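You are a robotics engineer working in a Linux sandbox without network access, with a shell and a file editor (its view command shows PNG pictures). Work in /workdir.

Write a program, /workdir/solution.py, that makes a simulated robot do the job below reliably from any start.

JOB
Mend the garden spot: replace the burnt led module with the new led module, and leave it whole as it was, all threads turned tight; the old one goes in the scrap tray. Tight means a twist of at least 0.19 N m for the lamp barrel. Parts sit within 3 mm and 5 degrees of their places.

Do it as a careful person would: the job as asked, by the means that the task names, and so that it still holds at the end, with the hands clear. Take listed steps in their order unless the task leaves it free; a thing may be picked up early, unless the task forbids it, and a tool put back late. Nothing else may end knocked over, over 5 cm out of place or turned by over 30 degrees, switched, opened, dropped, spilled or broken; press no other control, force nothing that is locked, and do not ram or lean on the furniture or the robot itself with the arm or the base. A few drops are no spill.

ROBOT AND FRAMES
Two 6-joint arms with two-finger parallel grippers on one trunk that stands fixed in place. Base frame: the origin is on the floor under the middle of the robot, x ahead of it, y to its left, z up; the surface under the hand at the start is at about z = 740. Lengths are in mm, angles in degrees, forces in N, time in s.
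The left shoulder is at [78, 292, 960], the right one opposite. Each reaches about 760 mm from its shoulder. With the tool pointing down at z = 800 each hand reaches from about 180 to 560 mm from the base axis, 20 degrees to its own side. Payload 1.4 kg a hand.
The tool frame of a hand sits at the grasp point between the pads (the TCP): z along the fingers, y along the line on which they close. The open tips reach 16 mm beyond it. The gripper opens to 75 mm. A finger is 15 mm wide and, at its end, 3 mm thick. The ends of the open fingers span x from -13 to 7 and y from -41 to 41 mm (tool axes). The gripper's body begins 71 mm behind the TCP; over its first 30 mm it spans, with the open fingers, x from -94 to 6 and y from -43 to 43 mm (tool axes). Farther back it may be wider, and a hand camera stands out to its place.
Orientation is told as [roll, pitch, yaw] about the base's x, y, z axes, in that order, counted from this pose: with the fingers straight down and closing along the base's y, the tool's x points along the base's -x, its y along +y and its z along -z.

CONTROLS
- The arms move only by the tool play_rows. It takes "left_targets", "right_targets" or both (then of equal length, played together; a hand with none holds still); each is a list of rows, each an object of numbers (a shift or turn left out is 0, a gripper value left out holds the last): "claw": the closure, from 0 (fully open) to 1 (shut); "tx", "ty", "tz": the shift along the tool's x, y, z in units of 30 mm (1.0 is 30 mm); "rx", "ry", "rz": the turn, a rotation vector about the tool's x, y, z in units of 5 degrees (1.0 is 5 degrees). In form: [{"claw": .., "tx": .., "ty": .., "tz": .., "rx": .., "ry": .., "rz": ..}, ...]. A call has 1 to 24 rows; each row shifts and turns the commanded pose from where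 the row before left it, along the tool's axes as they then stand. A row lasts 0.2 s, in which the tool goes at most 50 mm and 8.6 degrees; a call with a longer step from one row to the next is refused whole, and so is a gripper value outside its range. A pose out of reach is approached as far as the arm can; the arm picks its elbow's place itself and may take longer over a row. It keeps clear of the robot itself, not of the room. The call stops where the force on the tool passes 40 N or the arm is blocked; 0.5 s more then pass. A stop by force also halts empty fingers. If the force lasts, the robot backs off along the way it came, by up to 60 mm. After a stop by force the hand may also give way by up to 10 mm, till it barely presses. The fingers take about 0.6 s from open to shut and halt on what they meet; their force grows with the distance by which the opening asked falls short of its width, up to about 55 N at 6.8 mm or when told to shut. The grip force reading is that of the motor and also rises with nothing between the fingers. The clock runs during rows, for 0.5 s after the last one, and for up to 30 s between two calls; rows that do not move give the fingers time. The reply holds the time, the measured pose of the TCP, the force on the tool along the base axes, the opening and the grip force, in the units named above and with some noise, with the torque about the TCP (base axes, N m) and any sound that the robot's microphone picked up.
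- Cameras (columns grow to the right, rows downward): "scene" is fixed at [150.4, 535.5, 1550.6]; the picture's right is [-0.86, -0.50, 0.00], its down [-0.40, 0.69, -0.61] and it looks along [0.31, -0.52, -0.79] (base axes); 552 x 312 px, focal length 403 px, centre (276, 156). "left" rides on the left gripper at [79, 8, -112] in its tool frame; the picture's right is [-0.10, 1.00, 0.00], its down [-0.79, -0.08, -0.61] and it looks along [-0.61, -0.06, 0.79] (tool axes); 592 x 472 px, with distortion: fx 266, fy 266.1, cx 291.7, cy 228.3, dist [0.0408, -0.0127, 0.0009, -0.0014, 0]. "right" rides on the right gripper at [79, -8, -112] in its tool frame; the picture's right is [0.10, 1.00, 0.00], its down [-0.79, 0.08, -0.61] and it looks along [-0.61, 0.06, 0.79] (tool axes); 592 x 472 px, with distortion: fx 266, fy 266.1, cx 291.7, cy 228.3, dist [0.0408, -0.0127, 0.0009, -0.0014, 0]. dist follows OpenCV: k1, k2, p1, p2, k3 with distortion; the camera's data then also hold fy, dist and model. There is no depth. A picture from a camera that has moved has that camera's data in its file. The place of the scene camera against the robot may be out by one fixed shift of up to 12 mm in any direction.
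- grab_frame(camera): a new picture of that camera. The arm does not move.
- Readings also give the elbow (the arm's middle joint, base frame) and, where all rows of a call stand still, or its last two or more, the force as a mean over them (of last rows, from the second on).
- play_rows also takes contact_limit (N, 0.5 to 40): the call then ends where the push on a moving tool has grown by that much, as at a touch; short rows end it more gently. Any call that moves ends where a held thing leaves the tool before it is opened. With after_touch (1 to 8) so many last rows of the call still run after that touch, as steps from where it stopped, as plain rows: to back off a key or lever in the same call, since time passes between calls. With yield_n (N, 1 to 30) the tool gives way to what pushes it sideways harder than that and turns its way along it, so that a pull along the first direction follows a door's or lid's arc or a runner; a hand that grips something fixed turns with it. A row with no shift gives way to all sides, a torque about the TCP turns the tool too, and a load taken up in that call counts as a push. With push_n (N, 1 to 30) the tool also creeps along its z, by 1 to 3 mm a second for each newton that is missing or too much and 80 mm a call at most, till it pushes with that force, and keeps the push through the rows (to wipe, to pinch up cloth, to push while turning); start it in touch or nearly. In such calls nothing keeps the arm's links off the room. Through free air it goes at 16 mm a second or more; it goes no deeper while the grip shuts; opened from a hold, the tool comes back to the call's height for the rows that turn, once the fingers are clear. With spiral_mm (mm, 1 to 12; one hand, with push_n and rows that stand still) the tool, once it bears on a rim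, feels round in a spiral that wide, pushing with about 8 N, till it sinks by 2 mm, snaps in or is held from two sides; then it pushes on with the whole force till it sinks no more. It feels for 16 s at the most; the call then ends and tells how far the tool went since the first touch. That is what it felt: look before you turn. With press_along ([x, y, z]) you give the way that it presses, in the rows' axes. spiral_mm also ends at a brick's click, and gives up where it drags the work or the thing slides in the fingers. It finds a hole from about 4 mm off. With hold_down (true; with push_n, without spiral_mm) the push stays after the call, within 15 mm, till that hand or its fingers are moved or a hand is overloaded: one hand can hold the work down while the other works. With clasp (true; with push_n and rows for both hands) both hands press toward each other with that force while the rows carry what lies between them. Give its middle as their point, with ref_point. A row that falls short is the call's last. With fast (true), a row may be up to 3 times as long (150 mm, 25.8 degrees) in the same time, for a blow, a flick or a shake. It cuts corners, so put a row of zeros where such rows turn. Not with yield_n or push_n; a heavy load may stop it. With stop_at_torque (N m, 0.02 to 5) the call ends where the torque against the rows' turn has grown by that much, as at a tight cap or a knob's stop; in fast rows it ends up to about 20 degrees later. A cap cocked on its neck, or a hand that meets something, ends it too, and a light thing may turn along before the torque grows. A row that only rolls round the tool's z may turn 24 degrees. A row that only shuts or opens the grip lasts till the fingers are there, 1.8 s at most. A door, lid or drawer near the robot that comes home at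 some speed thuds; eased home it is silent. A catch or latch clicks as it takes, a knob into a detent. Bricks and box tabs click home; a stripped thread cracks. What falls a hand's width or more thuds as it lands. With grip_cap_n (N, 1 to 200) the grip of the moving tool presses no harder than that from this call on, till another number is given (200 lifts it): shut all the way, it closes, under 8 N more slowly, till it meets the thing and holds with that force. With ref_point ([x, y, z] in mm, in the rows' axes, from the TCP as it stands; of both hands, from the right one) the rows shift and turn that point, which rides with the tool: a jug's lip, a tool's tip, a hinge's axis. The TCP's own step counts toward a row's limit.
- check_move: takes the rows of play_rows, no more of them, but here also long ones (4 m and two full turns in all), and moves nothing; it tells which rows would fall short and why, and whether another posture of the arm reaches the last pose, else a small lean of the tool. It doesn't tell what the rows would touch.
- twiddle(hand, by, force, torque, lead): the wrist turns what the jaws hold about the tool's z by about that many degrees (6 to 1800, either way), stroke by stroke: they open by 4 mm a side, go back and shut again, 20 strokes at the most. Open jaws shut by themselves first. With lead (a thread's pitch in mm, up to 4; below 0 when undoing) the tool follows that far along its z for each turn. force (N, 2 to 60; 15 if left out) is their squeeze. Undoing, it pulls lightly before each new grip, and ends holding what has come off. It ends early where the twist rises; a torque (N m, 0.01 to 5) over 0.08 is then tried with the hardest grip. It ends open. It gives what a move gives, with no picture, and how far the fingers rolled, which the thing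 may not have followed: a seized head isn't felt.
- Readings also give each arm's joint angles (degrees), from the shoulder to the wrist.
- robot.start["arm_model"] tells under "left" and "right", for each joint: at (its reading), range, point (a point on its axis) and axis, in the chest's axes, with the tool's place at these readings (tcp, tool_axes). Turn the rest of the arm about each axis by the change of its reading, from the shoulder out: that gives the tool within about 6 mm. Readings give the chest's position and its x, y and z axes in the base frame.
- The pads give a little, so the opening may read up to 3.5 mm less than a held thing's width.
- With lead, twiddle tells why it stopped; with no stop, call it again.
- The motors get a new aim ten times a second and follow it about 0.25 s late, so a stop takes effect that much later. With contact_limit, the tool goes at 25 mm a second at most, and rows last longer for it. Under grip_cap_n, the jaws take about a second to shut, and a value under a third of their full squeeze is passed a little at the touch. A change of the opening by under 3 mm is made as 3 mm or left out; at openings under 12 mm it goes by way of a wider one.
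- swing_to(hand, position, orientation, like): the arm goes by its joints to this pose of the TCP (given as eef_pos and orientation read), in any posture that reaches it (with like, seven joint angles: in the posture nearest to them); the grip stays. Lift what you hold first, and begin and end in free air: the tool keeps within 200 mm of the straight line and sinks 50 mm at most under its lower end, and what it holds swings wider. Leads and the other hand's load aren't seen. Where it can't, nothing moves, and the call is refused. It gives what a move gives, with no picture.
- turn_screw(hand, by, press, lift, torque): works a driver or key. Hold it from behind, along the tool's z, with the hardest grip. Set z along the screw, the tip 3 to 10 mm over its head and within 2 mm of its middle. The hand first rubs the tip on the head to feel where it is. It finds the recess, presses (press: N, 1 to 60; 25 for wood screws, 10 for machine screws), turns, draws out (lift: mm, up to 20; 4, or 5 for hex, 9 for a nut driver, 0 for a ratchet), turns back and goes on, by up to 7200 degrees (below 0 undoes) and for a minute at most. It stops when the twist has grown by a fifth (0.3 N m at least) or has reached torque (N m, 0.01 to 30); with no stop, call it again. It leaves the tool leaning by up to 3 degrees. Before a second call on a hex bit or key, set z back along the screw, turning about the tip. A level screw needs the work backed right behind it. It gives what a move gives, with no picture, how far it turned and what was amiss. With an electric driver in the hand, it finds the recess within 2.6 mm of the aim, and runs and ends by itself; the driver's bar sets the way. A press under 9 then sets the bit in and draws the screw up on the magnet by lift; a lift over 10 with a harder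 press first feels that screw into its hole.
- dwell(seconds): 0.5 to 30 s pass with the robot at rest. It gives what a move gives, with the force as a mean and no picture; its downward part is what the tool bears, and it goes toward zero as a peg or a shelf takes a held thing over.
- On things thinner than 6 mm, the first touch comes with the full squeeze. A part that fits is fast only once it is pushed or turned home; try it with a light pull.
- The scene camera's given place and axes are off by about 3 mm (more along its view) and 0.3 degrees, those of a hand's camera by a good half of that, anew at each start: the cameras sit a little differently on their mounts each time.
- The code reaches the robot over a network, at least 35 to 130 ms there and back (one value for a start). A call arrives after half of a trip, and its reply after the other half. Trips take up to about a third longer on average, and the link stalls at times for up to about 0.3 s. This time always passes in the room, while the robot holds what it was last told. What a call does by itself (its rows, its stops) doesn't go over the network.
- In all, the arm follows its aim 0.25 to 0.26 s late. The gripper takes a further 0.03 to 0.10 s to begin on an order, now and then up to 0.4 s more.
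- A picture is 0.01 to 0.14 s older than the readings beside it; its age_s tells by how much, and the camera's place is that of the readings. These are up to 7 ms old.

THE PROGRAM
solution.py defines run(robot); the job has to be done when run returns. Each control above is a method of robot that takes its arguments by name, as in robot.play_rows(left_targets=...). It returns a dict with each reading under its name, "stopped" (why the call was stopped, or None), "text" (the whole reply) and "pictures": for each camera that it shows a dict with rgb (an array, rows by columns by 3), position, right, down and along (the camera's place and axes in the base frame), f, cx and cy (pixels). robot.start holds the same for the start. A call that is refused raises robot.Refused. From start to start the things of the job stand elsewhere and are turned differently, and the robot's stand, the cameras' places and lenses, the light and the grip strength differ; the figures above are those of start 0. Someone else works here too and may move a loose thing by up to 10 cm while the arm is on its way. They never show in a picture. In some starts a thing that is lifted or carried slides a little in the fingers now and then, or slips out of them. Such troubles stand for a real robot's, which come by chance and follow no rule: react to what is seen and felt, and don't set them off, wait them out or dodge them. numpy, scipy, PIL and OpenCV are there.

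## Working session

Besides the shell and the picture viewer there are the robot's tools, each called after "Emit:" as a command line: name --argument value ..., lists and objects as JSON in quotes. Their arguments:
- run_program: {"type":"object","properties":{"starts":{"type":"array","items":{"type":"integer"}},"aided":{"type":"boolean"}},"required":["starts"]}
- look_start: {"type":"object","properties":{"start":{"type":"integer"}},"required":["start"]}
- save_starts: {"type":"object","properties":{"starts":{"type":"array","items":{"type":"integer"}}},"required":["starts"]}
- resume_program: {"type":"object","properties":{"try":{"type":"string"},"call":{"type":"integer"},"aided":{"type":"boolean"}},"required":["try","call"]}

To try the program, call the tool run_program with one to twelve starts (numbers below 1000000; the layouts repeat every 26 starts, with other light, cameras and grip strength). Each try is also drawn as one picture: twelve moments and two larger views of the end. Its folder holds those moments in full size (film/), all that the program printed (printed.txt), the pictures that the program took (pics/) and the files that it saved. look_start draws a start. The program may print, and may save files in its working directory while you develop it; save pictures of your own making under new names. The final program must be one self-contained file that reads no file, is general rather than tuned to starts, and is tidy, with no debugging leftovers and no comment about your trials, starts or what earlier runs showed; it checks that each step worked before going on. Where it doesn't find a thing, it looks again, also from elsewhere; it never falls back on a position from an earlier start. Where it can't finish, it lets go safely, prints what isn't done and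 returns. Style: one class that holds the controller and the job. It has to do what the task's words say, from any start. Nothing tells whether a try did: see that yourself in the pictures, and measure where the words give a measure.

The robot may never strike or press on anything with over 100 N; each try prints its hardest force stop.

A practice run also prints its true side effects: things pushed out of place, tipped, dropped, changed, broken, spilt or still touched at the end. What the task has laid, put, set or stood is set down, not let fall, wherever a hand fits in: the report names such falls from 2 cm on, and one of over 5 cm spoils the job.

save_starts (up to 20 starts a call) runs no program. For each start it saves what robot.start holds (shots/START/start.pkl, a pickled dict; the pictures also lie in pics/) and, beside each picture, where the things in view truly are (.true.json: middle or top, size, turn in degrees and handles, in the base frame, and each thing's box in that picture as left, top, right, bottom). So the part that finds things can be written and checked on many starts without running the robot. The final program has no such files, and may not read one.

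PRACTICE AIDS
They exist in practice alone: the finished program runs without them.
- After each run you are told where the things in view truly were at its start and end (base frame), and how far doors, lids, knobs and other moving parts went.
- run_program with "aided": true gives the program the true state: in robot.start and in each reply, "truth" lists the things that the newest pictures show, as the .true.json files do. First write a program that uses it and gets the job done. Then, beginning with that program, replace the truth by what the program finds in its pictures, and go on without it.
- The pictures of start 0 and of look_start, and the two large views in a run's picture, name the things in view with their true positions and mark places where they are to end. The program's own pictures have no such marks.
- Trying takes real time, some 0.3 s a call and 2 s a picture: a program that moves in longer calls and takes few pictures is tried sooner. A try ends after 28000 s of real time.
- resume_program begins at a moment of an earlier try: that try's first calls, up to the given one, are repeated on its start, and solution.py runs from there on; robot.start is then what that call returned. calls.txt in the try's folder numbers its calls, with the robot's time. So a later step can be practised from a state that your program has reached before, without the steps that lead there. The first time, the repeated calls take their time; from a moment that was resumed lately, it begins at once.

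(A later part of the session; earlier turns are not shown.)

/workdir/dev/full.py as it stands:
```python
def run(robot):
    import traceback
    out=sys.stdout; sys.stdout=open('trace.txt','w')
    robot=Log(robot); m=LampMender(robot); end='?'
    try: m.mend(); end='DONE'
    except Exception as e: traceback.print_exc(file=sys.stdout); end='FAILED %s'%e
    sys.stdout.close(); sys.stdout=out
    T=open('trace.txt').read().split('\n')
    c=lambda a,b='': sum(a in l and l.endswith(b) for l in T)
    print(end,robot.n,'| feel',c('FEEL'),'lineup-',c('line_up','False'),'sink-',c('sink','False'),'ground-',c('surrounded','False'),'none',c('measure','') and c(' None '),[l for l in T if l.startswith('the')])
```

```bash
cd /workdir/dev; ls -la; wc -l vision.py control.py harness.py full.py; cat mk.sh; cat control.py
```

```text
total 69960
drwxr-xr-x 3 agent agent     4096 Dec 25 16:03 .
drwxr-xr-x 7 agent agent     4096 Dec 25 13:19 ..
drwxr-xr-x 2 agent agent     4096 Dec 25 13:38 __pycache__
-rw-r--r-- 1 agent agent      251 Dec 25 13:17 a1.py
-rw-r--r-- 1 agent agent     2313 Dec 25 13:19 a2.py
-rw-r--r-- 1 agent agent     1279 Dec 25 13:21 a3.py
-rw-r--r-- 1 agent agent     1038 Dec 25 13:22 a4.py
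-rw-r--r-- 1 agent agent     2128 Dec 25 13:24 a5.py
-rw-r--r-- 1 agent agent      419 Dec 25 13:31 a6.py
-rw-r--r-- 1 agent agent     3697 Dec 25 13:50 b1.py
-rw-r--r-- 1 agent agent     1292 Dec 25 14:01 b2.py
-rw-r--r-- 1 agent agent     2055 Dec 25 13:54 b3.py
-rw-r--r-- 1 agent agent      487 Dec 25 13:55 b4.py
-rw-r--r-- 1 agent agent      952 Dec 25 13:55 b5.py
-rw-r--r-- 1 agent agent      748 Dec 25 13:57 b6.py
-rw-r--r-- 1 agent agent    39322 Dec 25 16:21 control.py
-rw-r--r-- 1 agent agent    23937 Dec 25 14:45 control_v1.py
-rw-r--r-- 1 agent agent    35634 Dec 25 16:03 control_v2.py
-rw-r--r-- 1 agent agent     4948 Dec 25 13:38 ctl0.py
-rw-r--r-- 1 agent agent     2027 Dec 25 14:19 d1.py
-rw-r--r-- 1 agent agent     2409 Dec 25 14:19 dims.py
-rw-r--r-- 1 agent agent      871 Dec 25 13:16 e1.py
-rw-r--r-- 1 agent agent     1180 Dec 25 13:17 e2.py
-rw-r--r-- 1 agent agent      842 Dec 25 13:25 e3.py
-rw-r--r-- 1 agent agent     1141 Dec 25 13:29 e4.py
-rw-r--r-- 1 agent agent     1749 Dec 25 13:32 e5.py
-rw-r--r-- 1 agent agent     1787 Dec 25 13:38 e6.py
-rw-r--r-- 1 agent agent     1463 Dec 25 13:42 e7.py
-rw-r--r-- 1 agent agent     1001 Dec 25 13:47 e8.py
-rw-r--r-- 1 agent agent     1508 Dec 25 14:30 f1.py
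-rw-r--r-- 1 agent agent      734 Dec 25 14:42 f2.py
-rw-r--r-- 1 agent agent      878 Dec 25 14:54 f3.py
-rw-r--r-- 1 agent agent 71271969 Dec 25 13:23 fit7.pkl
-rw-r--r-- 1 agent agent      608 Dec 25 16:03 full.py
-rw-r--r-- 1 agent agent      860 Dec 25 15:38 g1.py
-rw-r--r-- 1 agent agent      922 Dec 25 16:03 g2.py
-rw-r--r-- 1 agent agent     5475 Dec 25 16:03 harness.py
-rw-r--r-- 1 agent agent      321 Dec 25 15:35 ld.py
-rw-r--r-- 1 agent agent     2802 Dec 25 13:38 lib0.py
-rw-r--r-- 1 agent agent    16664 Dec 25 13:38 libc.py
-rw-r--r-- 1 agent agent    11467 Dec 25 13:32 libv.py
-rwxr-xr-x 1 agent agent      220 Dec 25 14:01 mk.sh
-rw-r--r-- 1 agent agent     2445 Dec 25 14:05 ov.py
-rw-r--r-- 1 agent agent      916 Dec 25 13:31 plot.py
-rw-r--r-- 1 agent agent     8914 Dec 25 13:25 vis0.py
-rw-r--r-- 1 agent agent    17177 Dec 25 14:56 vision.py
-rw-r--r-- 1 agent agent     2011 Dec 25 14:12 x1.py
-rw-r--r-- 1 agent agent     1088 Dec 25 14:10 x2.py
-rw-r--r-- 1 agent agent     1294 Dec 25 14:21 x3.py
-rw-r--r-- 1 agent agent     1005 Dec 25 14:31 x4.py
-rw-r--r-- 1 agent agent      458 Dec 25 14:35 x5.py
-rw-r--r-- 1 agent agent     1117 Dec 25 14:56 x6.py
-rw-r--r-- 1 agent agent      781 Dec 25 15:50 x7.py
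-rw-r--r-- 1 agent agent      534 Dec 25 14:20 z1.py
  345 vision.py
  812 control.py
   90 harness.py
   10 full.py
 1257 total
#!/bin/bash
cd /workdir/dev; cat vision.py control.py harness.py $1 > ../solution.py; python -m pyflakes ../solution.py 2>/dev/null | grep -v redefinition; python -c "import ast;ast.parse(open('../solution.py').read())"


# ---------------------------------------------------------------- arm kinematics

JOINTS = [0, 1, 3, 4, 5, 6]
FINGERTIP = 16.0
OPEN = 75.0
ROOM_TO_SPARE = np.array([[4, 4, 55, 5, 5, 6], [-4, -4, -8, -5, -5, -6]])
ROOM_TO_PLAN = np.array([[4, 4, 34, 5, 5, 6], [-4, -4, -8, -5, -5, -6]])
ROOM_TO_MOVE = np.array([[2, 2, 26, 2, 2, 2], [-2, -2, -2, -2, -2, -2]])


def arm_chain(model, chest):
    """Axes, points, ranges and tool pose of an arm at its listed angles, in the base frame."""
    chain = {key: np.array(model[key], float)[JOINTS] for key in ('at', 'range', 'point', 'axis')}
    return dict(chain, point=apply(chest, chain['point']), axis=unit(chain['axis']) @ chest[:3, :3].T,
                tool=chest @ frame(model['tcp'], model['tool_axes']))


def forward(chain, angles):
    """The tool's pose at these joint angles, and its Jacobian."""
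    moved, axes, points = np.eye(4), [], []
    for axis, point, angle in zip(chain['axis'], chain['point'], angles - chain['at']):
        axes.append(moved[:3, :3] @ axis)
        points.append(apply(moved, point))
        moved = moved @ pose(point, axis * angle) @ pose(-point)
    tool = moved @ chain['tool']
    return tool, np.hstack([np.radians(np.cross(axes, tool[:3, 3] - points)), axes]).T


def inverse(chain, goal, angles, low=-360, high=360):
    """Joint angles within limits, near the given ones, that bring the tool closest to a pose."""
    angles = np.clip(angles, low, high)
    for _ in range(40):
        tool, jacobian = forward(chain, angles)
        for _ in range(3):
            step = np.linalg.solve(jacobian.T @ jacobian + 1e-3 * np.eye(6), jacobian.T @ difference(goal, tool))
            blocked = ((angles <= low) & (step < 0)) | ((angles >= high) & (step > 0))
            jacobian[:, blocked] = 0
            if not blocked.any():
                break
        angles = np.clip(angles + step / max(1, abs(step).max() / 15), low, high)
        if abs(step).max() < 1e-3:
            break
    return angles


def oriented(position, roll, pitch, yaw):
    """A tool pose from a position and an orientation as the robot tells them."""
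    return pose(position, [0, 0, yaw]) @ pose(turn=[0, pitch, 0]) @ pose(turn=[roll, 0, 0]) @ FINGERS_DOWN


def fingertips_at(point, heading, lean):
    """The tool pose with the fingertips at a point, leaning outward about the closing line."""
    return oriented(point, 0, -lean, heading) @ pose([-lean / 8, 0, -FINGERTIP])


def line(start, end, step, turn=6):
    """Poses that lead from one to another in steps of at most so many mm and degrees."""
    change = difference(end, start)
    count = int(max(norm(change[:3]) / step, norm(change[3:]) / turn)) + 1
    return [displaced(start, change * (k + 1) / count) for k in range(count)]


def rim_points(scene):
    """Points on the upper rims of everything in a scene."""
    return np.vstack([apply(place, contour((section, high, high), np.full(3, 1e3), 10)[:, :3])
                      for place, shape in scene for section, _, high, _, _ in shape])


def clearance(tool, gap, obstacles):
    """How far the hand, at a pose, stays from the nearest of some points."""
    points = apply(inv(tool), obstacles)
    return min((points @ planes[:, :3].T + planes[:, 3]).max(1).min() for planes in hand_hulls(gap) + [CAMERA_HULL])


# ---------------------------------------------------------------- the job

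THREAD_END, THREAD_TURN, PITCH = 52.0, 1080, 1.5
TIGHT = 0.5
TWIST_SQUEEZE = 30
# seat and mouth: how high over the table a part's foot is when it sits on the lamp and when it enters.
PARTS = {
    'barrel': dict(width=54, height=70, grip_at=34, squeeze=50, seat=56, mouth=118, within=2.5),
    'optics': dict(width=43, height=58, grip_at=12, squeeze=30, seat=60, mouth=64, within=2.5),
    'burnt led': dict(width=28, height=14, grip_at=9.3, squeeze=25, seat=60, mouth=64, within=1.8),
    'new led': dict(width=28, height=14, grip_at=9.3, squeeze=25, seat=60, mouth=64, within=1.8)}
CLEAR = 20
TRAY_FLOOR = 4.0
REST = {'left': (270, 330, 980), 'right': (270, -330, 980)}
CELL = 4
GRID = np.stack(np.meshgrid(np.arange(140, 760, CELL), np.arange(-560, 580, CELL), [TABLE], indexing='ij'),
                -1)[:, :, 0]


class LampMender:
    """Controls both arms and does the job."""

    def __init__(self, robot):
        start = robot.start
        chest = frame(start['chest position'], start['chest axes'])
        self.robot, self.reading = robot, start
        self.chain = {hand: arm_chain(start['arm_model'][hand], chest) for hand in REST}
        self.command = {hand: self.read_pose(hand) for hand in REST}
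        self.aim = dict(self.command)
        self.target = {hand: self.angles(hand) for hand in REST}
        self.trim = {hand: np.zeros(6) for hand in REST}
        self.errors = {hand: np.zeros(9) for hand in REST}
        self.leftover = {hand: np.eye(4) for hand in REST}
        self.sightings = {hand: [] for hand in REST}
        self.mount = {}
        for hand in REST:
            picture = start['pictures'][hand]
            camera = frame(picture['position'], [picture[key] for key in ('right', 'down', 'along')])
            self.mount[hand] = inv(self.read_pose(hand)) @ camera
        self.lamp = self.tray = None
        self.places = {}
        self.held = {}
        self.lean = 0
        self.screwed = THREAD_TURN
        self.free = np.zeros(GRID.shape[:2], bool)

    # ------------------------------------------------------------ where the hands are

    def read_pose(self, hand):
        return oriented(self.reading[hand + '_eef_pos'], *self.reading[hand + '_orientation'])

    def angles(self, hand):
        rough = np.array(self.reading[hand + '_joint angles'])[JOINTS]
        return inverse(self.chain[hand], self.read_pose(hand), rough)

    def gap(self, hand):
        return self.reading[hand + '_finger_gap']

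    def modelled(self, hand, angles, errors):
        """The true tool pose, given the errors of six joints and of the arm's place."""
        return pose(errors[6:]) @ forward(self.chain[hand], angles + errors[:6])[0]

    def tool(self, hand):
        return self.modelled(hand, self.angles(hand), self.errors[hand]) @ self.leftover[hand]

    def angles_for(self, hand, goal, near, room):
        """The joint readings for a true pose, kept so far off the low and the high ends of their ranges."""
        errors = self.errors[hand]
        low, high = self.chain[hand]['range'].T + room + errors[:6]
        goal = pose(-errors[6:]) @ goal @ inv(self.leftover[hand])
        return inverse(self.chain[hand], goal, near + errors[:6], low, high) - errors[:6]

    def learn(self, hand, tool):
        """Refits the arm's errors to all tool poses that the camera has measured."""
        angles = self.angles(hand)
        self.sightings[hand].append((angles, tool))

        def misfit(errors):
            misses = [difference(self.modelled(hand, read, errors), seen) / np.repeat([0.6, 0.2], 3)
                      for read, seen in self.sightings[hand]]
            return np.concatenate([errors / [4, 1, 1, 4, 3, 4, 30, 30, 10], *misses])

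        self.errors[hand] = least_squares(misfit, self.errors[hand], method='lm', xtol=1e-4).x
        self.leftover[hand] = inv(self.modelled(hand, angles, self.errors[hand])) @ tool

    def bearing(self, hand, point):
        """The heading from the arm's first joint to a point."""
        away = point[:2] - self.chain[hand]['point'][0, :2]
        return np.degrees(np.arctan2(away[1], away[0]))

    def reaches(self, hand, goals, room=ROOM_TO_PLAN):
        """Whether the arm reaches these poses in turn, with some room at every joint's ends."""
        angles = self.chain[hand]['at']
        for goal in goals:
            angles = self.angles_for(hand, goal, angles, room)
            if norm(difference(self.modelled(hand, angles, self.errors[hand]) @ self.leftover[hand], goal)) > 0.1:
                return False
        return True

    def on_lamp(self, height):
        return self.lamp[:3, 3] + height * UP

    def scene(self, without=None):
        """The lamp base and the parts, each with its pose."""
        places = dict(self.places, **{name: self.tool(hand) @ hold for hand, (name, hold) in self.held.items()})
        return [(self.lamp, BASE)] + [(place, SHAPES[name]) for name, place in places.items() if name != without]

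    # ------------------------------------------------------------ moving

    def play(self, hand, aims, claw=None, **options):
        """Plays one row for each commanded pose; tells whether they all ran."""
        way = [self.command[hand], *aims]
        steps = [difference(inv(a) @ b, np.eye(4)) / np.repeat([30, 5], 3) for a, b in zip(way, aims)]
        rows = [dict(zip(('tx', 'ty', 'tz', 'rx', 'ry', 'rz'), step.round(6).tolist())) for step in steps]
        if claw is not None:
            rows[0] = {'claw': claw}
        self.reading = self.robot.play_rows(**{hand + '_targets': rows}, **options)
        self.command[hand] = aims[-1]
        text, reached = self.reading['text'], self.read_pose(hand)
        if not (self.reading['stopped'] or 'out of reach' in text or 'push_n' in options):
            return True
        if "on the row's line" in text:
            fine = [point for a, b in zip(way, aims) for point in line(a, b, 0.2)]
            self.command[hand] = min(fine, key=lambda point: norm(difference(point, reached)))
        else:
            self.command[hand], self.trim[hand] = reached, np.zeros(6)
        self.aim[hand], self.target[hand] = self.tool(hand), self.angles(hand)
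        return False

    def follow(self, hand, goals, **options):
        """Takes the tool through true poses, as far as the joints allow; tells whether it got through."""
        chain, aims = self.chain[hand], [self.command[hand]]
        for goal in goals:
            self.aim[hand], self.target[hand] = goal, self.angles_for(hand, goal, self.target[hand], ROOM_TO_MOVE)
            angles = np.clip(self.target[hand] + self.trim[hand], *(chain['range'].T + [[0.5], [-0.5]]))
            aims += line(aims[-1], forward(chain, angles)[0], 45, 8.4)
        return all(self.play(hand, aims[k:k + 24], **options) for k in range(1, len(aims), 24))

    def move(self, hand, *goals, step=20, **options):
        corners = [self.aim[hand], *goals]
        return self.follow(hand, [p for a, b in zip(corners, goals) for p in line(a, b, step)], **options)

    def retrim(self, hand, gain=0.6):
        """Offsets the command by a share of what the soft joints lag behind their target."""
        self.trim[hand] = np.clip(self.trim[hand] + gain * (self.target[hand] - self.angles(hand)), -3, 3)

    def close_to(self, hand, goal, within):
        miss = difference(self.tool(hand), goal)
        return max(norm(miss[:3]), norm(miss[3:])) < within

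    def settle(self, hand, goal, within=1.0, tries=6):
        """Trims the command until the tool is close enough to a pose."""
        for _ in range(tries):
            if self.close_to(hand, goal, within):
                break
            self.retrim(hand, 0.5)
            self.follow(hand, [goal, goal])

    def glide(self, hand, goal, heights):
        """Goes slowly to heights over a pose in turn, trimming out the joints' lag on the way."""
        for height in heights:
            stop = raised(goal, height)
            self.retrim(hand)
            if not self.move(hand, stop, stop, step=5):
                break

    def travel(self, hand, goal):
        """Goes to a pose over all things near the way, and no higher than that takes."""
        start = self.tool(hand)
        name, hold = self.held.get(hand, (None, pose([0, 0, FINGERTIP])))
        obstacles = rim_points(self.scene(without=name))
        way = np.array([(p @ hold)[:3, 3] for p in line(start, goal, 15)])
< truncated lines 312-555 >
...he fingers; if not, it is taken to lie below them."""
        name, _ = self.held[hand]
        if not self.grips(hand, name):
            self.places[name] = pose([*self.held_place(hand)[:2, 3], TABLE])
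            del self.held[hand]
            self.set_gap(hand, self.opening(name))
            raise RuntimeError(f'the {name} slipped out of the fingers')

    def see_held(self, hand):
        """Measures anew how the held part sits in the fingers; gives the view."""
        view = self.look(hand)
        self.check_hold(hand)
        name, hold = self.held[hand]
        tool = self.tool(hand)
        place = self.measure(view, name, [tool @ hold], (3, 2, 1.5))
        if place is None:
            shifted = [raised(tool @ pose(turn=[0, tilt, 0]) @ hold, -slide)
                       for slide in (0, 6) for tilt in range(-16, 17, 8)]
            place = self.measure(view, name, shifted, (3, 3, 3))
        if place is not None:
            self.held[hand] = name, inv(tool) @ place
        return view

    def carrying(self, hand, point, heading):
        """The tool pose, at a heading, that holds the part upright with its foot at a point."""
        place = self.held_place(hand)
        foot = place[:3, 3]
        tool = displaced(self.tool(hand), np.r_[0, 0, 0, np.degrees(np.cross(place[:3, 2], UP))], foot)
        closing = tool[:3, 1]
        return pose(point - foot) @ turned(tool, heading - np.degrees(np.arctan2(-closing[0], closing[1])), foot)

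    def lift(self, hand):
        """Draws the held part straight up, and off the lamp if it is on it."""
        name, _ = self.held[hand]
        place, start = self.held_place(hand), self.tool(hand)
        rise = TABLE + PARTS[name]['mouth'] + CLEAR - place[2, 3] if self.over_lamp(place) else 22
        self.move(hand, raised(start, 14), raised(start, 14), step=3)
        self.check_hold(hand)
        if name == 'barrel' and self.over_lamp(place) and self.tool(hand)[2, 3] < start[2, 3] + 4:
            self.move(hand, start)
            self.release(hand)
            self.screwed = 240
            raise RuntimeError('the barrel is still on its thread')
        self.glide(hand, start, np.linspace(14, rise, int((rise - 14) / 25) + 2)[1:])
        self.see_held(hand)

    def fetch(self, hand, name, destination):
        """Finds a part, grips it and lifts it."""
        if not self.over_lamp(self.places[name]):
            self.locate(hand, name, self.places[name][:3, 3])
        elif name == 'barrel' and self.screwed:
            self.unscrew(hand)
        self.grip(hand, name, destination)
        self.lift(hand)

    def release(self, hand):
        """Opens the fingers and draws them up, clear of the part."""
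        name, _ = self.held[hand]
        self.places[name] = self.held_place(hand)
        del self.held[hand]
        start = self.tool(hand)
        self.set_gap(hand, self.opening(name))
        self.move(hand, raised(start, self.hover(name) + 10), step=10)

    def parking_spot(self, hand, name):
        """A free place on the table near the lamp at which the hand can put a part down."""
        room = cv2.distanceTransform(self.free.astype(np.uint8), cv2.DIST_L2, 5) * CELL
        spots = GRID[::3, ::3][room[::3, ::3] > PARTS[name]['width'] / 2 + 22]
        for other, place in self.places.items():
            if other != name:
                spots = spots[norm(spots[:, :2] - place[:2, 3], axis=1) > 110]
        for spot in spots[np.argsort(norm(spots - self.on_lamp(0) - [-40, 40, 0], axis=1))]:
            if self.heading_at(hand, name, spot, self.lean, margin=22) is not None:
                return spot
        raise RuntimeError(f'there is no room to put the {name}')

    def bring(self, hand, point, height):
        """Holds the part upright at a height over a point; gives the hand's heading."""
        name, _ = self.held[hand]
        heading = self.heading_at(hand, name, point, self.lean)
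        if heading is None:
            raise RuntimeError(f'the {name} cannot be brought to its place')
        self.travel(hand, self.carrying(hand, point + height * UP, heading))
        return heading

    def sink(self, hand, point, heading, beyond):
        """Lowers the held part's foot to a point, pressing lightly at most; tells whether it got there."""
        for extra in beyond:
            self.move(hand, self.carrying(hand, point - extra * UP, heading), step=3, contact_limit=8)
            self.see_held(hand)
            if self.held_place(hand)[2, 3] < point[2] + 2.2:
                return True
        return False

    def surrounded_by(self, view, colour, point, radius):
        """Whether the ground that the view shows round a point has a colour."""
        disc = np.vstack([contour(cylinder(r, 0, 0, None), 1e3 * np.ones(3), 4)[:, :3] for r in (radius / 2, radius)])
        rays = point + disc - view['camera'][:3, 3]
        shown = cast(view, self.scene(), rays, 'ground')[0] > 1
        return shown.sum() < 10 or plan_view(view, (point + disc)[None])[colour][0, shown].mean() > 0.7

    def set_down(self, hand, point, colour):
        """Stands the held part at a point; tells whether the ground there had the expected colour."""
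        name, _ = self.held[hand]
        heading = self.bring(hand, point, 36)
        if not self.surrounded_by(self.see_held(hand), colour, point, PARTS[name]['width'] / 2 + 12):
            return False
        self.glide(hand, self.carrying(hand, point, heading), [20, 10])
        self.sink(hand, point, heading, [5])
        self.release(hand)
        return True

    def park(self, hand):
        name, _ = self.held[hand]
        for _ in range(4):
            spot = self.parking_spot(hand, name)
            if self.set_down(hand, spot, 'green'):
                return
            self.free[norm(GRID - spot, axis=2) < 20] = False
        raise RuntimeError(f'there is no room to put the {name}')

    def line_up(self, hand, point, heading):
        """Comes down from clear of a point to just over it; tells whether the held part is centred there."""
        self.move(hand, self.carrying(hand, point + CLEAR * UP, heading), step=6)
        self.glide(hand, self.carrying(hand, point, heading), [15, 12])
        self.see_held(hand)
        self.glide(hand, self.carrying(hand, point, heading), [9, 6.5, 4])
        return norm(self.held_place(hand)[:2, 3] - point[:2]) < 1.1

    def feel_in(self, hand):
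        """Presses the held part down and feels round for the way in."""
        down = (self.command[hand][:3, :3].T @ -UP).round(4).tolist()
        self.play(hand, [self.command[hand]] * 2, push_n=8, spiral_mm=4, press_along=down)
        self.play(hand, [self.command[hand]] * 5, yield_n=1)

    def enter(self, hand, mouth):
        """Lowers the held part just past the rim that takes it, starting anew where it lands on the rim."""
        name, _ = self.held[hand]
        part = PARTS[name]
        heading = self.bring(hand, self.on_lamp(part['seat']), part['mouth'] - part['seat'] + CLEAR)
        self.see_held(hand)
        for _ in range(5):
            for _ in range(3):
                if self.line_up(hand, mouth, heading):
                    break
            if self.sink(hand, mouth - 4 * UP, heading, [3, 5]):
                return heading
        raise RuntimeError(f'the {name} does not go into its place')

    def lower_barrel(self, hand):
        """Slips the held barrel over the optics and down onto its thread."""
        seat = self.on_lamp(PARTS['barrel']['seat'])
        heading = self.enter(hand, apply(self.places['optics'], PARTS['optics']['height'] * UP))
        self.glide(hand, self.carrying(hand, seat, heading), [40, 25])
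        self.see_held(hand)
        self.glide(hand, self.carrying(hand, seat, heading), [16, 9])
        if not self.sink(hand, seat, heading, [3, 6]):
            self.feel_in(hand)

    def confirm_seat(self, hand, name, height):
        """Makes sure by a new look that the part is centred and upright on the lamp at a height."""
        seated = raised(self.lamp, height)
        place = self.measure(self.look(hand), name, [seated, self.places[name]], (3, 3, 4))
        if place is not None:
            self.places[name] = place
            miss = place[:3, 3] - seated[:3, 3]
            if norm(miss[:2]) < 2.4 and abs(miss[2]) < 2.2 and place[2, 2] > np.cos(np.radians(4)):
                return
        raise RuntimeError(f'the {name} does not sit in its place')

    # ------------------------------------------------------------ the thread

    def stroke_range(self, hand):
        """A grip on the mounted barrel from which the hand can swing both ways, and how far."""
        centre = self.on_lamp(THREAD_END + PARTS['barrel']['grip_at'])
        for lean in range(0, 41, 5):
            middle = fingertips_at(centre, self.bearing(hand, centre), lean)
            for half in (80, 60, 45):
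                if self.reaches(hand, [turned(middle, angle, centre) for angle in (0, -half, 0, half)]):
                    return middle, half
        raise RuntimeError('the barrel is out of reach')

    def swing(self, hand, middle, angle, **options):
        """Turns the hand about the lamp's axis to an angle from the middle of its strokes."""
        now = difference(self.aim[hand], middle)[5]
        angles = np.linspace(now, angle, int(abs(angle - now) / 6.8) + 2)[1:]
        return self.follow(hand, [turned(middle, a, self.on_lamp(0)) for a in angles], **options)

    def regrip_barrel(self, hand, middle, angle):
        """Takes the barrel anew at an angle, as high as it stands on its thread; gives the new middle."""
        middle = raised(middle, max(0, THREAD_TURN - self.screwed) * PITCH / 360)
        self.set_gap(hand, OPEN)
        self.swing(hand, middle, angle)
        self.settle(hand, turned(middle, angle, self.on_lamp(0)), 1.5, 3)
        self.squeeze(hand, 'barrel', TWIST_SQUEEZE)
        return middle

    def approach_barrel(self, hand, middle):
        self.set_gap(hand, OPEN)
        self.travel(hand, raised(middle, self.hover('barrel') + 4))
        self.look(hand)
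        self.glide(hand, middle, [15, 2])
        self.look(hand)

    def leave_barrel(self, hand, middle):
        self.set_gap(hand, OPEN)
        self.swing(hand, middle, 0)
        self.move(hand, raised(middle, self.hover('barrel') + 10), step=10)

    def unscrew(self, hand):
        """Turns the barrel back, stroke by stroke, until it is off its thread."""
        middle, half = self.stroke_range(hand)
        self.approach_barrel(hand, middle)
        strokes = int(np.ceil((self.screwed + 60) / (2 * half)))
        stroke = (self.screwed + 60) / strokes
        for _ in range(strokes):
            self.swing(hand, self.regrip_barrel(hand, middle, -stroke / 2), stroke / 2)
            self.screwed = max(0, self.screwed - stroke)
        self.leave_barrel(hand, middle)

    def twist_home(self, hand, middle):
        """Turns the barrel on in small steps; tells whether the twist rose to that of a tight one."""
        middle = self.regrip_barrel(hand, middle, 25)
        for angle in range(23, -25, -2):
            self.follow(hand, [turned(middle, angle, self.on_lamp(0))] * 2)
            if self.reading[hand + '_torque'][2] > TIGHT:
                return True
        return False

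    def screw_on(self, hand):
        """Runs the barrel down its thread and tightens it."""
        middle, half = self.stroke_range(hand)
        self.approach_barrel(hand, middle)
        tight = False
        for _ in range((THREAD_TURN + 700) // (2 * half)):
            stopped = not self.swing(hand, self.regrip_barrel(hand, middle, half), -half, stop_at_torque=0.25)
            self.screwed = min(THREAD_TURN, self.screwed + half - difference(self.tool(hand), middle)[5])
            tight = stopped and self.twist_home(hand, middle)
            if tight:
                break
        self.leave_barrel(hand, middle)
        if not tight:
            raise RuntimeError('the barrel does not get tight')

    # ------------------------------------------------------------ the steps

    def survey(self):
        for hand in REST:
            self.rest(hand)
        self.find_lamp('right')
        self.calibrate_arm('right')
        self.find_tray('right', self.in_front_of('right'))
        self.rest('right')
        self.find_lamp('left')
        self.calibrate_arm('left')
        self.locate('left', 'new led', self.in_front_of('left'))

    def take_off(self, name):
        self.fetch('left', name, self.on_lamp(PARTS[name]['seat']))
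        self.park('left')

    def scrap_burnt_led(self):
        self.rest('left')
        self.fetch('right', 'burnt led', self.tray)
        for _ in range(3):
            self.find_tray('right', self.tray)
            if self.set_down('right', self.tray, 'red'):
                break
        else:
            raise RuntimeError('the scrap tray is not where it was seen')
        self.find_tray('right', self.tray)
        self.locate('right', 'burnt led', self.places['burnt led'][:3, 3])
        if norm(self.places['burnt led'][:2, 3] - self.tray[:2]) > 45:
            raise RuntimeError('the burnt led is not in the scrap tray')
        self.rest('right')

    def put_in(self, name):
        part = PARTS[name]
        self.fetch('left', name, self.on_lamp(part['seat']))
        self.enter('left', self.on_lamp(part['mouth']))
        self.release('left')
        self.confirm_seat('left', name, part['seat'])

    def close_lamp(self):
        self.fetch('left', 'barrel', self.on_lamp(PARTS['barrel']['seat']))
        self.lower_barrel('left')
        self.release('left')
        self.confirm_seat('left', 'barrel', PARTS['barrel']['seat'])
        self.screw_on('left')
        self.confirm_seat('left', 'barrel', THREAD_END)

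    def let_go(self):
        """Puts down what the hands hold and takes them up, clear of the work."""
        for hand in REST:
            if hand in self.held:
                if self.over_lamp(self.held_place(hand)):
                    self.lift(hand)
                self.park(hand)
            start = self.tool(hand)
            self.move(hand, raised(start, max(0, TABLE + 160 - start[2, 3])))

    def attempt(self, step, *names):
        """Does a step, and begins it anew if one of its checks fails."""
        for tries_left in range(4, -1, -1):
            try:
                return step(*names)
            except RuntimeError as trouble:
                print(trouble)
                if not tries_left:
                    raise
            self.let_go()

    def mend(self):
        self.attempt(self.survey)
        self.attempt(self.take_off, 'barrel')
        self.attempt(self.take_off, 'optics')
        self.attempt(self.scrap_burnt_led)
        self.attempt(self.put_in, 'new led')
        self.attempt(self.put_in, 'optics')
        self.attempt(self.close_lamp)
        self.rest('left')
```

```bash
cd /workdir/dev; cat vision.py
```

```text
"""Mends the garden spot: barrel off, optics off, led swapped, optics on, barrel on and tight.

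The hand cameras fit edge models of the parts. The clamped lamp base is the reference against
which each arm is calibrated. Lengths are in mm; heights of parts count from their feet.
"""
import cv2
import numpy as np
from numpy.linalg import inv, norm
from scipy.ndimage import gaussian_filter1d
from scipy.optimize import least_squares
from scipy.spatial import ConvexHull

TABLE = 740.0
UP = np.array([0.0, 0.0, 1.0])
FINGERS_DOWN = np.diag([-1.0, 1.0, -1.0, 1.0])


# ---------------------------------------------------------------- geometry

def pose(position=(0, 0, 0), turn=(0, 0, 0)):
    """Homogeneous transform from a position and a rotation vector in degrees."""
    result = np.eye(4)
    result[:3, :3] = cv2.Rodrigues(np.radians(turn))[0]
    result[:3, 3] = position
    return result


def turn_of(matrix):
    return np.degrees(cv2.Rodrigues(np.array(matrix, float))[0].ravel())


def frame(position, axes):
    """Homogeneous transform from a position and three axes."""
    return pose(position, turn_of(np.transpose(axes)))


def difference(to, start):
    """Shift and turn, along the outer axes, that lead from one pose to another."""
    return np.r_[to[:3, 3] - start[:3, 3], turn_of(to[:3, :3] @ start[:3, :3].T)]


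def displaced(start, change, pivot=None):
    """The pose after a shift and a turn about a pivot (else its origin), along the outer axes."""
    pivot = start[:3, 3] if pivot is None else pivot
    return pose(pivot + change[:3], change[3:]) @ pose(-pivot) @ start


def raised(start, by):
    return pose(by * UP) @ start


def turned(start, degrees, pivot):
    return displaced(start, np.array([0, 0, 0, 0, 0, degrees]), pivot)


def apply(transform, points):
    return points @ transform[:3, :3].T + transform[:3, 3]


def unit(vectors):
    return vectors / np.maximum(norm(vectors, axis=-1, keepdims=True), 1e-12)


# ---------------------------------------------------------------- what things look like

COLOURS = {
    'ground': [(35, 75, 58), (170, 170, 158)], 'mat': [(35, 75, 58)], 'hand': [(55, 55, 53)],
    'floor': [(35, 75, 58), (170, 145, 50), (150, 45, 38)],
    'steel': [(125, 125, 120)], 'screw': [(145, 145, 140)], 'clamp': [(150, 122, 38)],
    'fins': [(45, 46, 45)], 'thread': [(150, 150, 148)], 'seat': [(100, 100, 93)],
    'ring': [(175, 167, 137)], 'socket': [(70, 70, 66)], 'copper rim': [(115, 75, 45)], 'copper': [(80, 60, 28)],
    'black': [(22, 23, 22)], 'reflector': [(165, 165, 152)], 'lens': [(100, 130, 142)],
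    'scorched': [(90, 68, 48)], 'white': [(170, 170, 162), (95, 95, 90)], 'soot': [(50, 30, 12)],
    'phosphor': [(170, 145, 30), (95, 80, 12)]}
MUTE_BRIGHTNESS = np.eye(3) - 0.2


def cylinder(radius, low, high, top, side=None, x=0.0, y=0.0):
    return np.array([x, y, radius]), low, high, top, side or top


def block(half_width, ends, low, high, top, side):
    near, far = sorted(ends)
    corners = [[half_width, near], [half_width, far], [-half_width, far], [-half_width, near]]
    return np.array(corners), low, high, top, side


BASE = [block(49.6, (-74.75, 74.75), 0, 11.9, 'steel', 'ground'), cylinder(29.8, 11.9, 50.3, 'fins'),
        cylinder(22.1, 50.3, 60.3, 'seat', 'thread'), cylinder(17.4, 60.3, 63.2, 'ring'),
        cylinder(15.2, 63.1, 63.25, 'socket'),
        *[block(21.05, (30.5 * s, 57.5 * s), 11.9, 30.3, 'clamp', 'clamp') for s in (-1, 1)],
        *[block(12, (74.75 * s, 97 * s), 0, 4, 'steel', 'ground') for s in (-1, 1)],
        *[cylinder(3.5, 30.3, 33.7, 'screw', x=x, y=y) for x in (-11, 11) for y in (-46.2, 46.2)]]
SHAPES = {
    'barrel': [cylinder(26.8, 0, 40, 'copper'), cylinder(27.3, 40, 68.5, 'copper'),
               cylinder(26.7, 68, 70, 'copper rim'), cylinder(18.3, 69.9, 70.05, 'black')],
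    'optics': [cylinder(21.45, 0, 37, 'reflector'), cylinder(21.45, 37, 46, 'lens'),
               cylinder(21.45, 46, 58, 'black')],
    'burnt led': [cylinder(14, 2.6, 11.4, 'scorched'), cylinder(9.1, 13.7, 13.9, 'white'),
                  cylinder(7, 13.8, 13.95, 'soot')],
    'new led': [cylinder(14.15, 2.6, 11.5, 'white'), cylinder(9, 13.6, 13.8, 'white'),
                cylinder(7.05, 13.7, 13.85, 'phosphor')]}
WHOLE_LAMP = BASE + [(section, low + 52, high + 52, *looks) for section, low, high, *looks in SHAPES['barrel']]
CAMERA_HULL = ConvexHull([(x, y, z) for x in (0, 105) for y in (-32, 32) for z in (-150, -88)]).equations
FINGER_OUTLINE = np.array([[-34.8, 0, -25], [-19.2, 0, 0], [-5.6, 0, 16], [6, 0, 16],
                           [6, 2.7, 16], [6, 7.6, -10.8], [6, 17.7, -35]], float)


def hand_hulls(gap):
    """Plane equations of convex pieces that enclose the hand, in the tool frame."""
    inner = gap / 2
    pieces = [[(x, s * (inner + y), z) for x, y, z in
               [(7, -0.5, 16), (-7, -0.5, 17), (7, 4, 15), (7, 0, -70), (-72, 0, -70), (7, 28, -62),
                (-60, 20, -70)]] for s in (-1, 1)]
    pieces.append([(x, y, z) for x in (-90, 9) for y in (-70, 70) for z in (-170, -62)])
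    return [ConvexHull(np.array(piece, float)).equations for piece in pieces]


# ---------------------------------------------------------------- ray casting

def project(view, points):
    """Pixels of points given in the base frame."""
    seen = apply(inv(view['camera']), points)
    x, y = np.moveaxis(seen[..., :2] / np.maximum(seen[..., 2:], 1), -1, 0)
    k1, k2, p1, p2, k3 = view['dist']
    r = np.minimum(x * x + y * y, 3)
    gain = 1 + r * (k1 + r * (k2 + r * k3))
    return np.stack([view['f'] * (x * gain + 2 * p1 * x * y + p2 * (r + 2 * x * x)) + view['cx'],
                     view['fy'] * (y * gain + p1 * (r + 2 * y * y) + 2 * p2 * x * y) + view['cy']], -1)


def in_picture(view, pixels):
    return ((pixels > 5) & (pixels < np.array(view['rgb'].shape[1::-1]) - 6)).all(-1)


def sample(image, pixels):
    pixels = pixels.astype(np.float32)
    return cv2.remap(image, pixels[..., 0], pixels[..., 1], cv2.INTER_LINEAR,
                     borderMode=cv2.BORDER_REPLICATE)


def hit_planes(origin, rays, planes):
    """Where rays enter and leave the space behind all planes."""
    slope = rays @ planes[:, :3].T
    reach = -(planes @ np.r_[origin, 1]) / np.where(abs(slope) < 1e-9, 1e-9, slope)
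    entering = slope <= -1e-9
    return np.where(entering, reach, -np.inf).max(1), np.where(entering, np.inf, reach).min(1)


def hit_prism(origin, rays, section, low, high):
    """Where rays meet an upright prism, and whether they do so on one of its ends."""
    end_in, end_out = hit_planes(origin, rays, np.array([[0, 0, 1, -high], [0, 0, -1, low]]))
    if section.ndim == 1:
        offset = origin[:2] - section[:2]
        a, b = (rays[:, :2] ** 2).sum(1) + 1e-12, rays[:, :2] @ offset
        square = b * b - a * (offset @ offset - section[2] ** 2)
        root = np.sqrt(np.maximum(square, 0))
        side_in, side_out = np.where(square > 0, (-b - root) / a, np.inf), (root - b) / a
    else:
        normals = (np.roll(section, -1, 0) - section)[:, ::-1] * [1, -1]
        planes = np.c_[normals, np.zeros(len(section)), -(normals * section).sum(1)]
        side_in, side_out = hit_planes(origin, rays, planes)
    depth = np.maximum(end_in, side_in)
    return np.where((depth < np.minimum(end_out, side_out)) & (depth > 0), depth, np.inf), end_in > side_in


def cast(view, scene, rays, ground):
    """Depth, running number of the prism, and material at which each ray ends."""
    eye = view['camera'][:3, 3]
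    depth, owner = np.full(len(rays), np.inf), np.full(len(rays), -1)
    material = np.full(len(rays), ground, object)
    prisms = [(place, prism) for place, shape in scene for prism in shape]
    for number, (place, (section, low, high, top, side)) in enumerate(prisms):
        reach, on_end = hit_prism(apply(inv(place), eye), rays @ place[:3, :3], section, low, high)
        nearer = reach < depth
        depth[nearer], owner[nearer] = reach[nearer], number
        material[nearer & on_end], material[nearer & ~on_end] = top, side
    for planes in view['hulls']:
        enter, leave = hit_planes(eye, rays, planes)
        nearer = (enter > 0) & (enter < np.minimum(leave, depth))
        depth[nearer], owner[nearer], material[nearer] = enter[nearer], -1, 'hand'
    return depth, owner, material


def along_line(corners, step):
    """Points and tangents spread over a polyline, leaving out its corners."""
    rows = [[*(a + share * (b - a)), *unit(b - a)] for a, b in zip(corners, corners[1:])
            for share in np.linspace(0, 1, max(1, int(norm(b - a) / step)) + 2)[1:-1]]
    return np.array(rows)


def contour(prism, eye, step):
    """Points and tangents on those edges of a prism that may show from the eye."""
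    section, low, high = prism[:3]
    if section.ndim == 1:
        angles = np.linspace(0, 2 * np.pi, max(12, int(2 * np.pi * section[2] / step)), endpoint=False)
        cos, sin, zero = np.cos(angles), np.sin(angles), 0 * angles
        loop = np.c_[section[0] + section[2] * cos, section[1] + section[2] * sin, zero, -sin, cos, zero]
        away = eye[:2] - section[:2]
        angles = np.arctan2(away[1], away[0]) + np.array([-1, 1]) * np.arccos(min(1, section[2] / norm(away)))
        posts = section[:2] + section[2] * np.c_[np.cos(angles), np.sin(angles)]
    else:
        loop, posts = along_line(np.pad(section[[0, 1, 2, 3, 0]], [(0, 0), (0, 1)]), step), section
    edges = [loop + [0, 0, z, 0, 0, 0] for z in ([high, low] if high - low > 1 else [high])]
    if high - low > 2 * step:
        edges += [along_line(np.array([[*post, low], [*post, high]]), step) for post in posts]
    return np.vstack(edges)


def contrast(first, second):
    """The changes of log colour that may be met when crossing from one material to another."""
    steps = [np.log(np.add(b, 12) / np.add(a, 12)) for a in COLOURS[first] for b in COLOURS[second]]
    return np.resize(np.array(steps) @ MUTE_BRIGHTNESS, (6, 3))


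def visible_edges(view, scene, ground):
    """Points, tangents and contrasts of the edges that the first body of a scene shows."""
    place, shape = scene[0]
    eye = view['camera'][:3, 3]
    step = norm(eye - place[:3, 3]) / 80
    pieces = [contour(prism, apply(inv(place), eye), step) for prism in shape]
    prism_of = np.repeat(np.arange(len(shape)), [len(piece) for piece in pieces])
    points, tangents = np.hsplit(np.vstack(pieces), 2)
    rays = apply(place, points) - eye
    pixel = unit(np.cross(rays, tangents @ place[:3, :3].T)) * norm(rays, axis=1)[:, None] / view['f']
    fan = np.vstack([rays + k * pixel for k in (0, -0.3, 0.3, -2.2, 2.2)])
    depth, owner, material = (result.reshape(5, -1) for result in cast(view, scene, fan, ground))
    keep = ((depth[0] > 1 - 1 / norm(rays, axis=1)) & (owner[1:3] == prism_of).any(0)
            & (material[1] != material[2]) & (material[1:3] == material[3:5]).all(0))
    pairs = list(zip(material[1, keep], material[2, keep]))
    table = {pair: contrast(*pair) for pair in set(pairs)}
    return points[keep], tangents[keep], np.array([table[pair] for pair in pairs]).reshape(-1, 6, 3)


def finger_edges(gap):
    """Points, tangents and contrasts of the fingers' outlines, in the tool frame."""
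    outline = FINGER_OUTLINE + [0, gap / 2, 0]
    edges = np.vstack([along_line(outline, 1.5), along_line(outline[::-1] * [1, -1, 1], 1.5)])
    contrasts = np.array([contrast(other, 'hand')[0] for other in ('mat', 'steel', 'clamp')])
    return edges[:, :3], edges[:, 3:], np.tile(contrasts, (len(edges), 1, 1))


# ---------------------------------------------------------------- fitting models to pictures

def likeness(changes, contrasts):
    """How well measured changes of log colour (edge, sample, rgb) match the expected ones."""
    along = np.einsum('nsc,nkc->nsk', changes, unit(contrasts))
    full = np.take_along_axis(norm(contrasts, axis=2), along.argmax(2), 1)
    size = along.max(2)
    aligned = size / np.maximum(norm(changes, axis=2), 1e-6)
    return np.clip(size / (0.6 * full + 0.02), 0, 1.2) * np.clip((aligned - 0.45) / 0.35, 0, 1)


def edge_normals(view, place, points, tangents):
    """Pixels of edge points and the directions, in the picture, in which contrasts are counted."""
    world = apply(place, points)
    pixels = project(view, world)
    along = unit(project(view, world + 0.1 * tangents @ place[:3, :3].T) - pixels)
    return pixels, along[:, ::-1] * [-1, 1]


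def colour_steps(view, pixels, normals, contrasts, reach):
    """Offsets along the normals at which the colour steps as expected, and their scores."""
    offsets = np.arange(-reach - 4, reach + 4.01, 0.5)
    lines = pixels[:, None] + offsets[:, None] * normals[:, None]
    along = (normals[:, ::-1] * [1, -1])[:, None]
    profile = np.mean([sample(view['rgb'], lines + k * along) for k in (-1.3, 0, 1.3)], 0)
    slope = 2 * gaussian_filter1d(profile, 1.8, axis=1, order=1)
    level = gaussian_filter1d(profile, 3, axis=1) + 12
    score = likeness(3.5 * (slope / level) @ MUTE_BRIGHTNESS, contrasts)[:, 1:-1]
    strength = norm(slope @ MUTE_BRIGHTNESS, axis=2)
    before, here, after = strength[:, :-2], strength[:, 1:-1], strength[:, 2:]
    peak = (here >= before) & (here > after) & (abs(offsets[1:-1]) <= reach) & (score > 0.2)
    exact = offsets[1:-1] + 0.25 * (before - after) / np.minimum(before - 2 * here + after, -1e-9)
    return np.where(peak, exact, 0), np.where(peak, score, 0)


def fit(view, edges_at, guess, spread, reaches, pivot=None):
    """Moves a model onto the picture's edges, held to the guess by the spread (mm and degrees).

    Returns the pose, the number of edge points that agree and their share of the visible ones.
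    """
    prior = np.diag(1 / np.square(spread))
    change = np.zeros(6)
    for reach in reaches:
        place = displaced(guess, change, pivot)
        points, tangents, contrasts = edges_at(place)
        pixels, normals = edge_normals(view, place, points, tangents)
        shown = in_picture(view, pixels)
        if shown.sum() < 15:
            return guess, 0, 0.0
        points, contrasts, pixels, normals = points[shown], contrasts[shown], pixels[shown], normals[shown]
        offsets, scores = colour_steps(view, pixels, normals, contrasts, reach)
        nudged = [project(view, apply(displaced(guess, change + small, pivot), points))
                  for small in 0.01 * np.eye(6)]
        jacobian = 100 * ((np.array(nudged) - pixels) * normals).sum(2).T
        step = np.zeros(6)
        for width in np.geomspace(reach / 2, max(0.6, reach / 8), 8):
            support = scores * np.exp(-0.5 * ((offsets - (jacobian @ step)[:, None]) / width) ** 2)
            target, support = offsets[np.arange(len(points)), support.argmax(1)], support.max(1)
            weighted = jacobian.T * support / (support + 0.15) / (1 + width) ** 2
            step = np.linalg.solve(weighted @ jacobian + prior, weighted @ target - prior @ change)
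        change += step
    agree = (support > 0.05) & (abs(target - jacobian @ step) < 1.2)
    return displaced(guess, change, pivot), int(agree.sum()), float(agree.mean())


def fit_shape(view, shape, guess, spread, reaches, others=(), ground='ground', pivot=None):
    return fit(view, lambda place: visible_edges(view, [(place, shape), *others], ground),
               guess, spread, reaches, pivot)


def scan(view, shape, centre, radius, ground='ground', count=5):
    """The likeliest places of an upright round shape on the level through a centre."""
    eye = view['camera'][:3, 3]
    height = eye[2] - centre[2]
    model = pose([eye[0] + 0.7 * height, eye[1], centre[2]])
    points, tangents, contrasts = visible_edges(dict(view, hulls=[]), [(model, shape)], ground)
    sideways = unit(np.cross(apply(model, points) - eye, tangents)) * height / 100
    steps = np.arange(-radius, radius + 1, height / 90)
    places = (centre + np.stack(np.meshgrid(steps, steps, [0]), -1)).reshape(-1, 3)
    places = places[in_picture(view, project(view, places))][:32000]
    if not len(places):
        return []
    ahead = unit((places - eye) * [1, 1, 0])
    axes = np.stack([ahead, np.cross(UP, ahead), np.broadcast_to(UP, ahead.shape)], 1)
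    image = np.log(cv2.GaussianBlur(view['rgb'], (0, 0), 1) + 12) @ MUTE_BRIGHTNESS.astype(np.float32)
    first, second = (sample(image, project(view, np.einsum('nk,pkc->npc', points + s * sideways, axes) + places))
                     for s in (-1, 1))
    score = likeness(second - first, contrasts).mean(0)
    best = []
    for _ in range(count):
        best.append(places[score.argmax()])
        score[norm(places - best[-1], axis=1) < 20] = -1
    return best


def plan_view(view, points):
    """Which of a grid of points look green, red and yellow."""
    pixels = project(view, points)
    red, green, blue = np.moveaxis(sample(cv2.GaussianBlur(view['rgb'], (0, 0), 1), pixels) + 5, -1, 0)
    shown = in_picture(view, pixels)
    return {'green': shown & (green > 1.22 * red) & (green > blue),
            'red': shown & (red > 1.9 * green) & (green < 1.4 * blue),
            'yellow': shown & (green > 1.9 * blue) & (red > green) & (red < 1.5 * green)}
```

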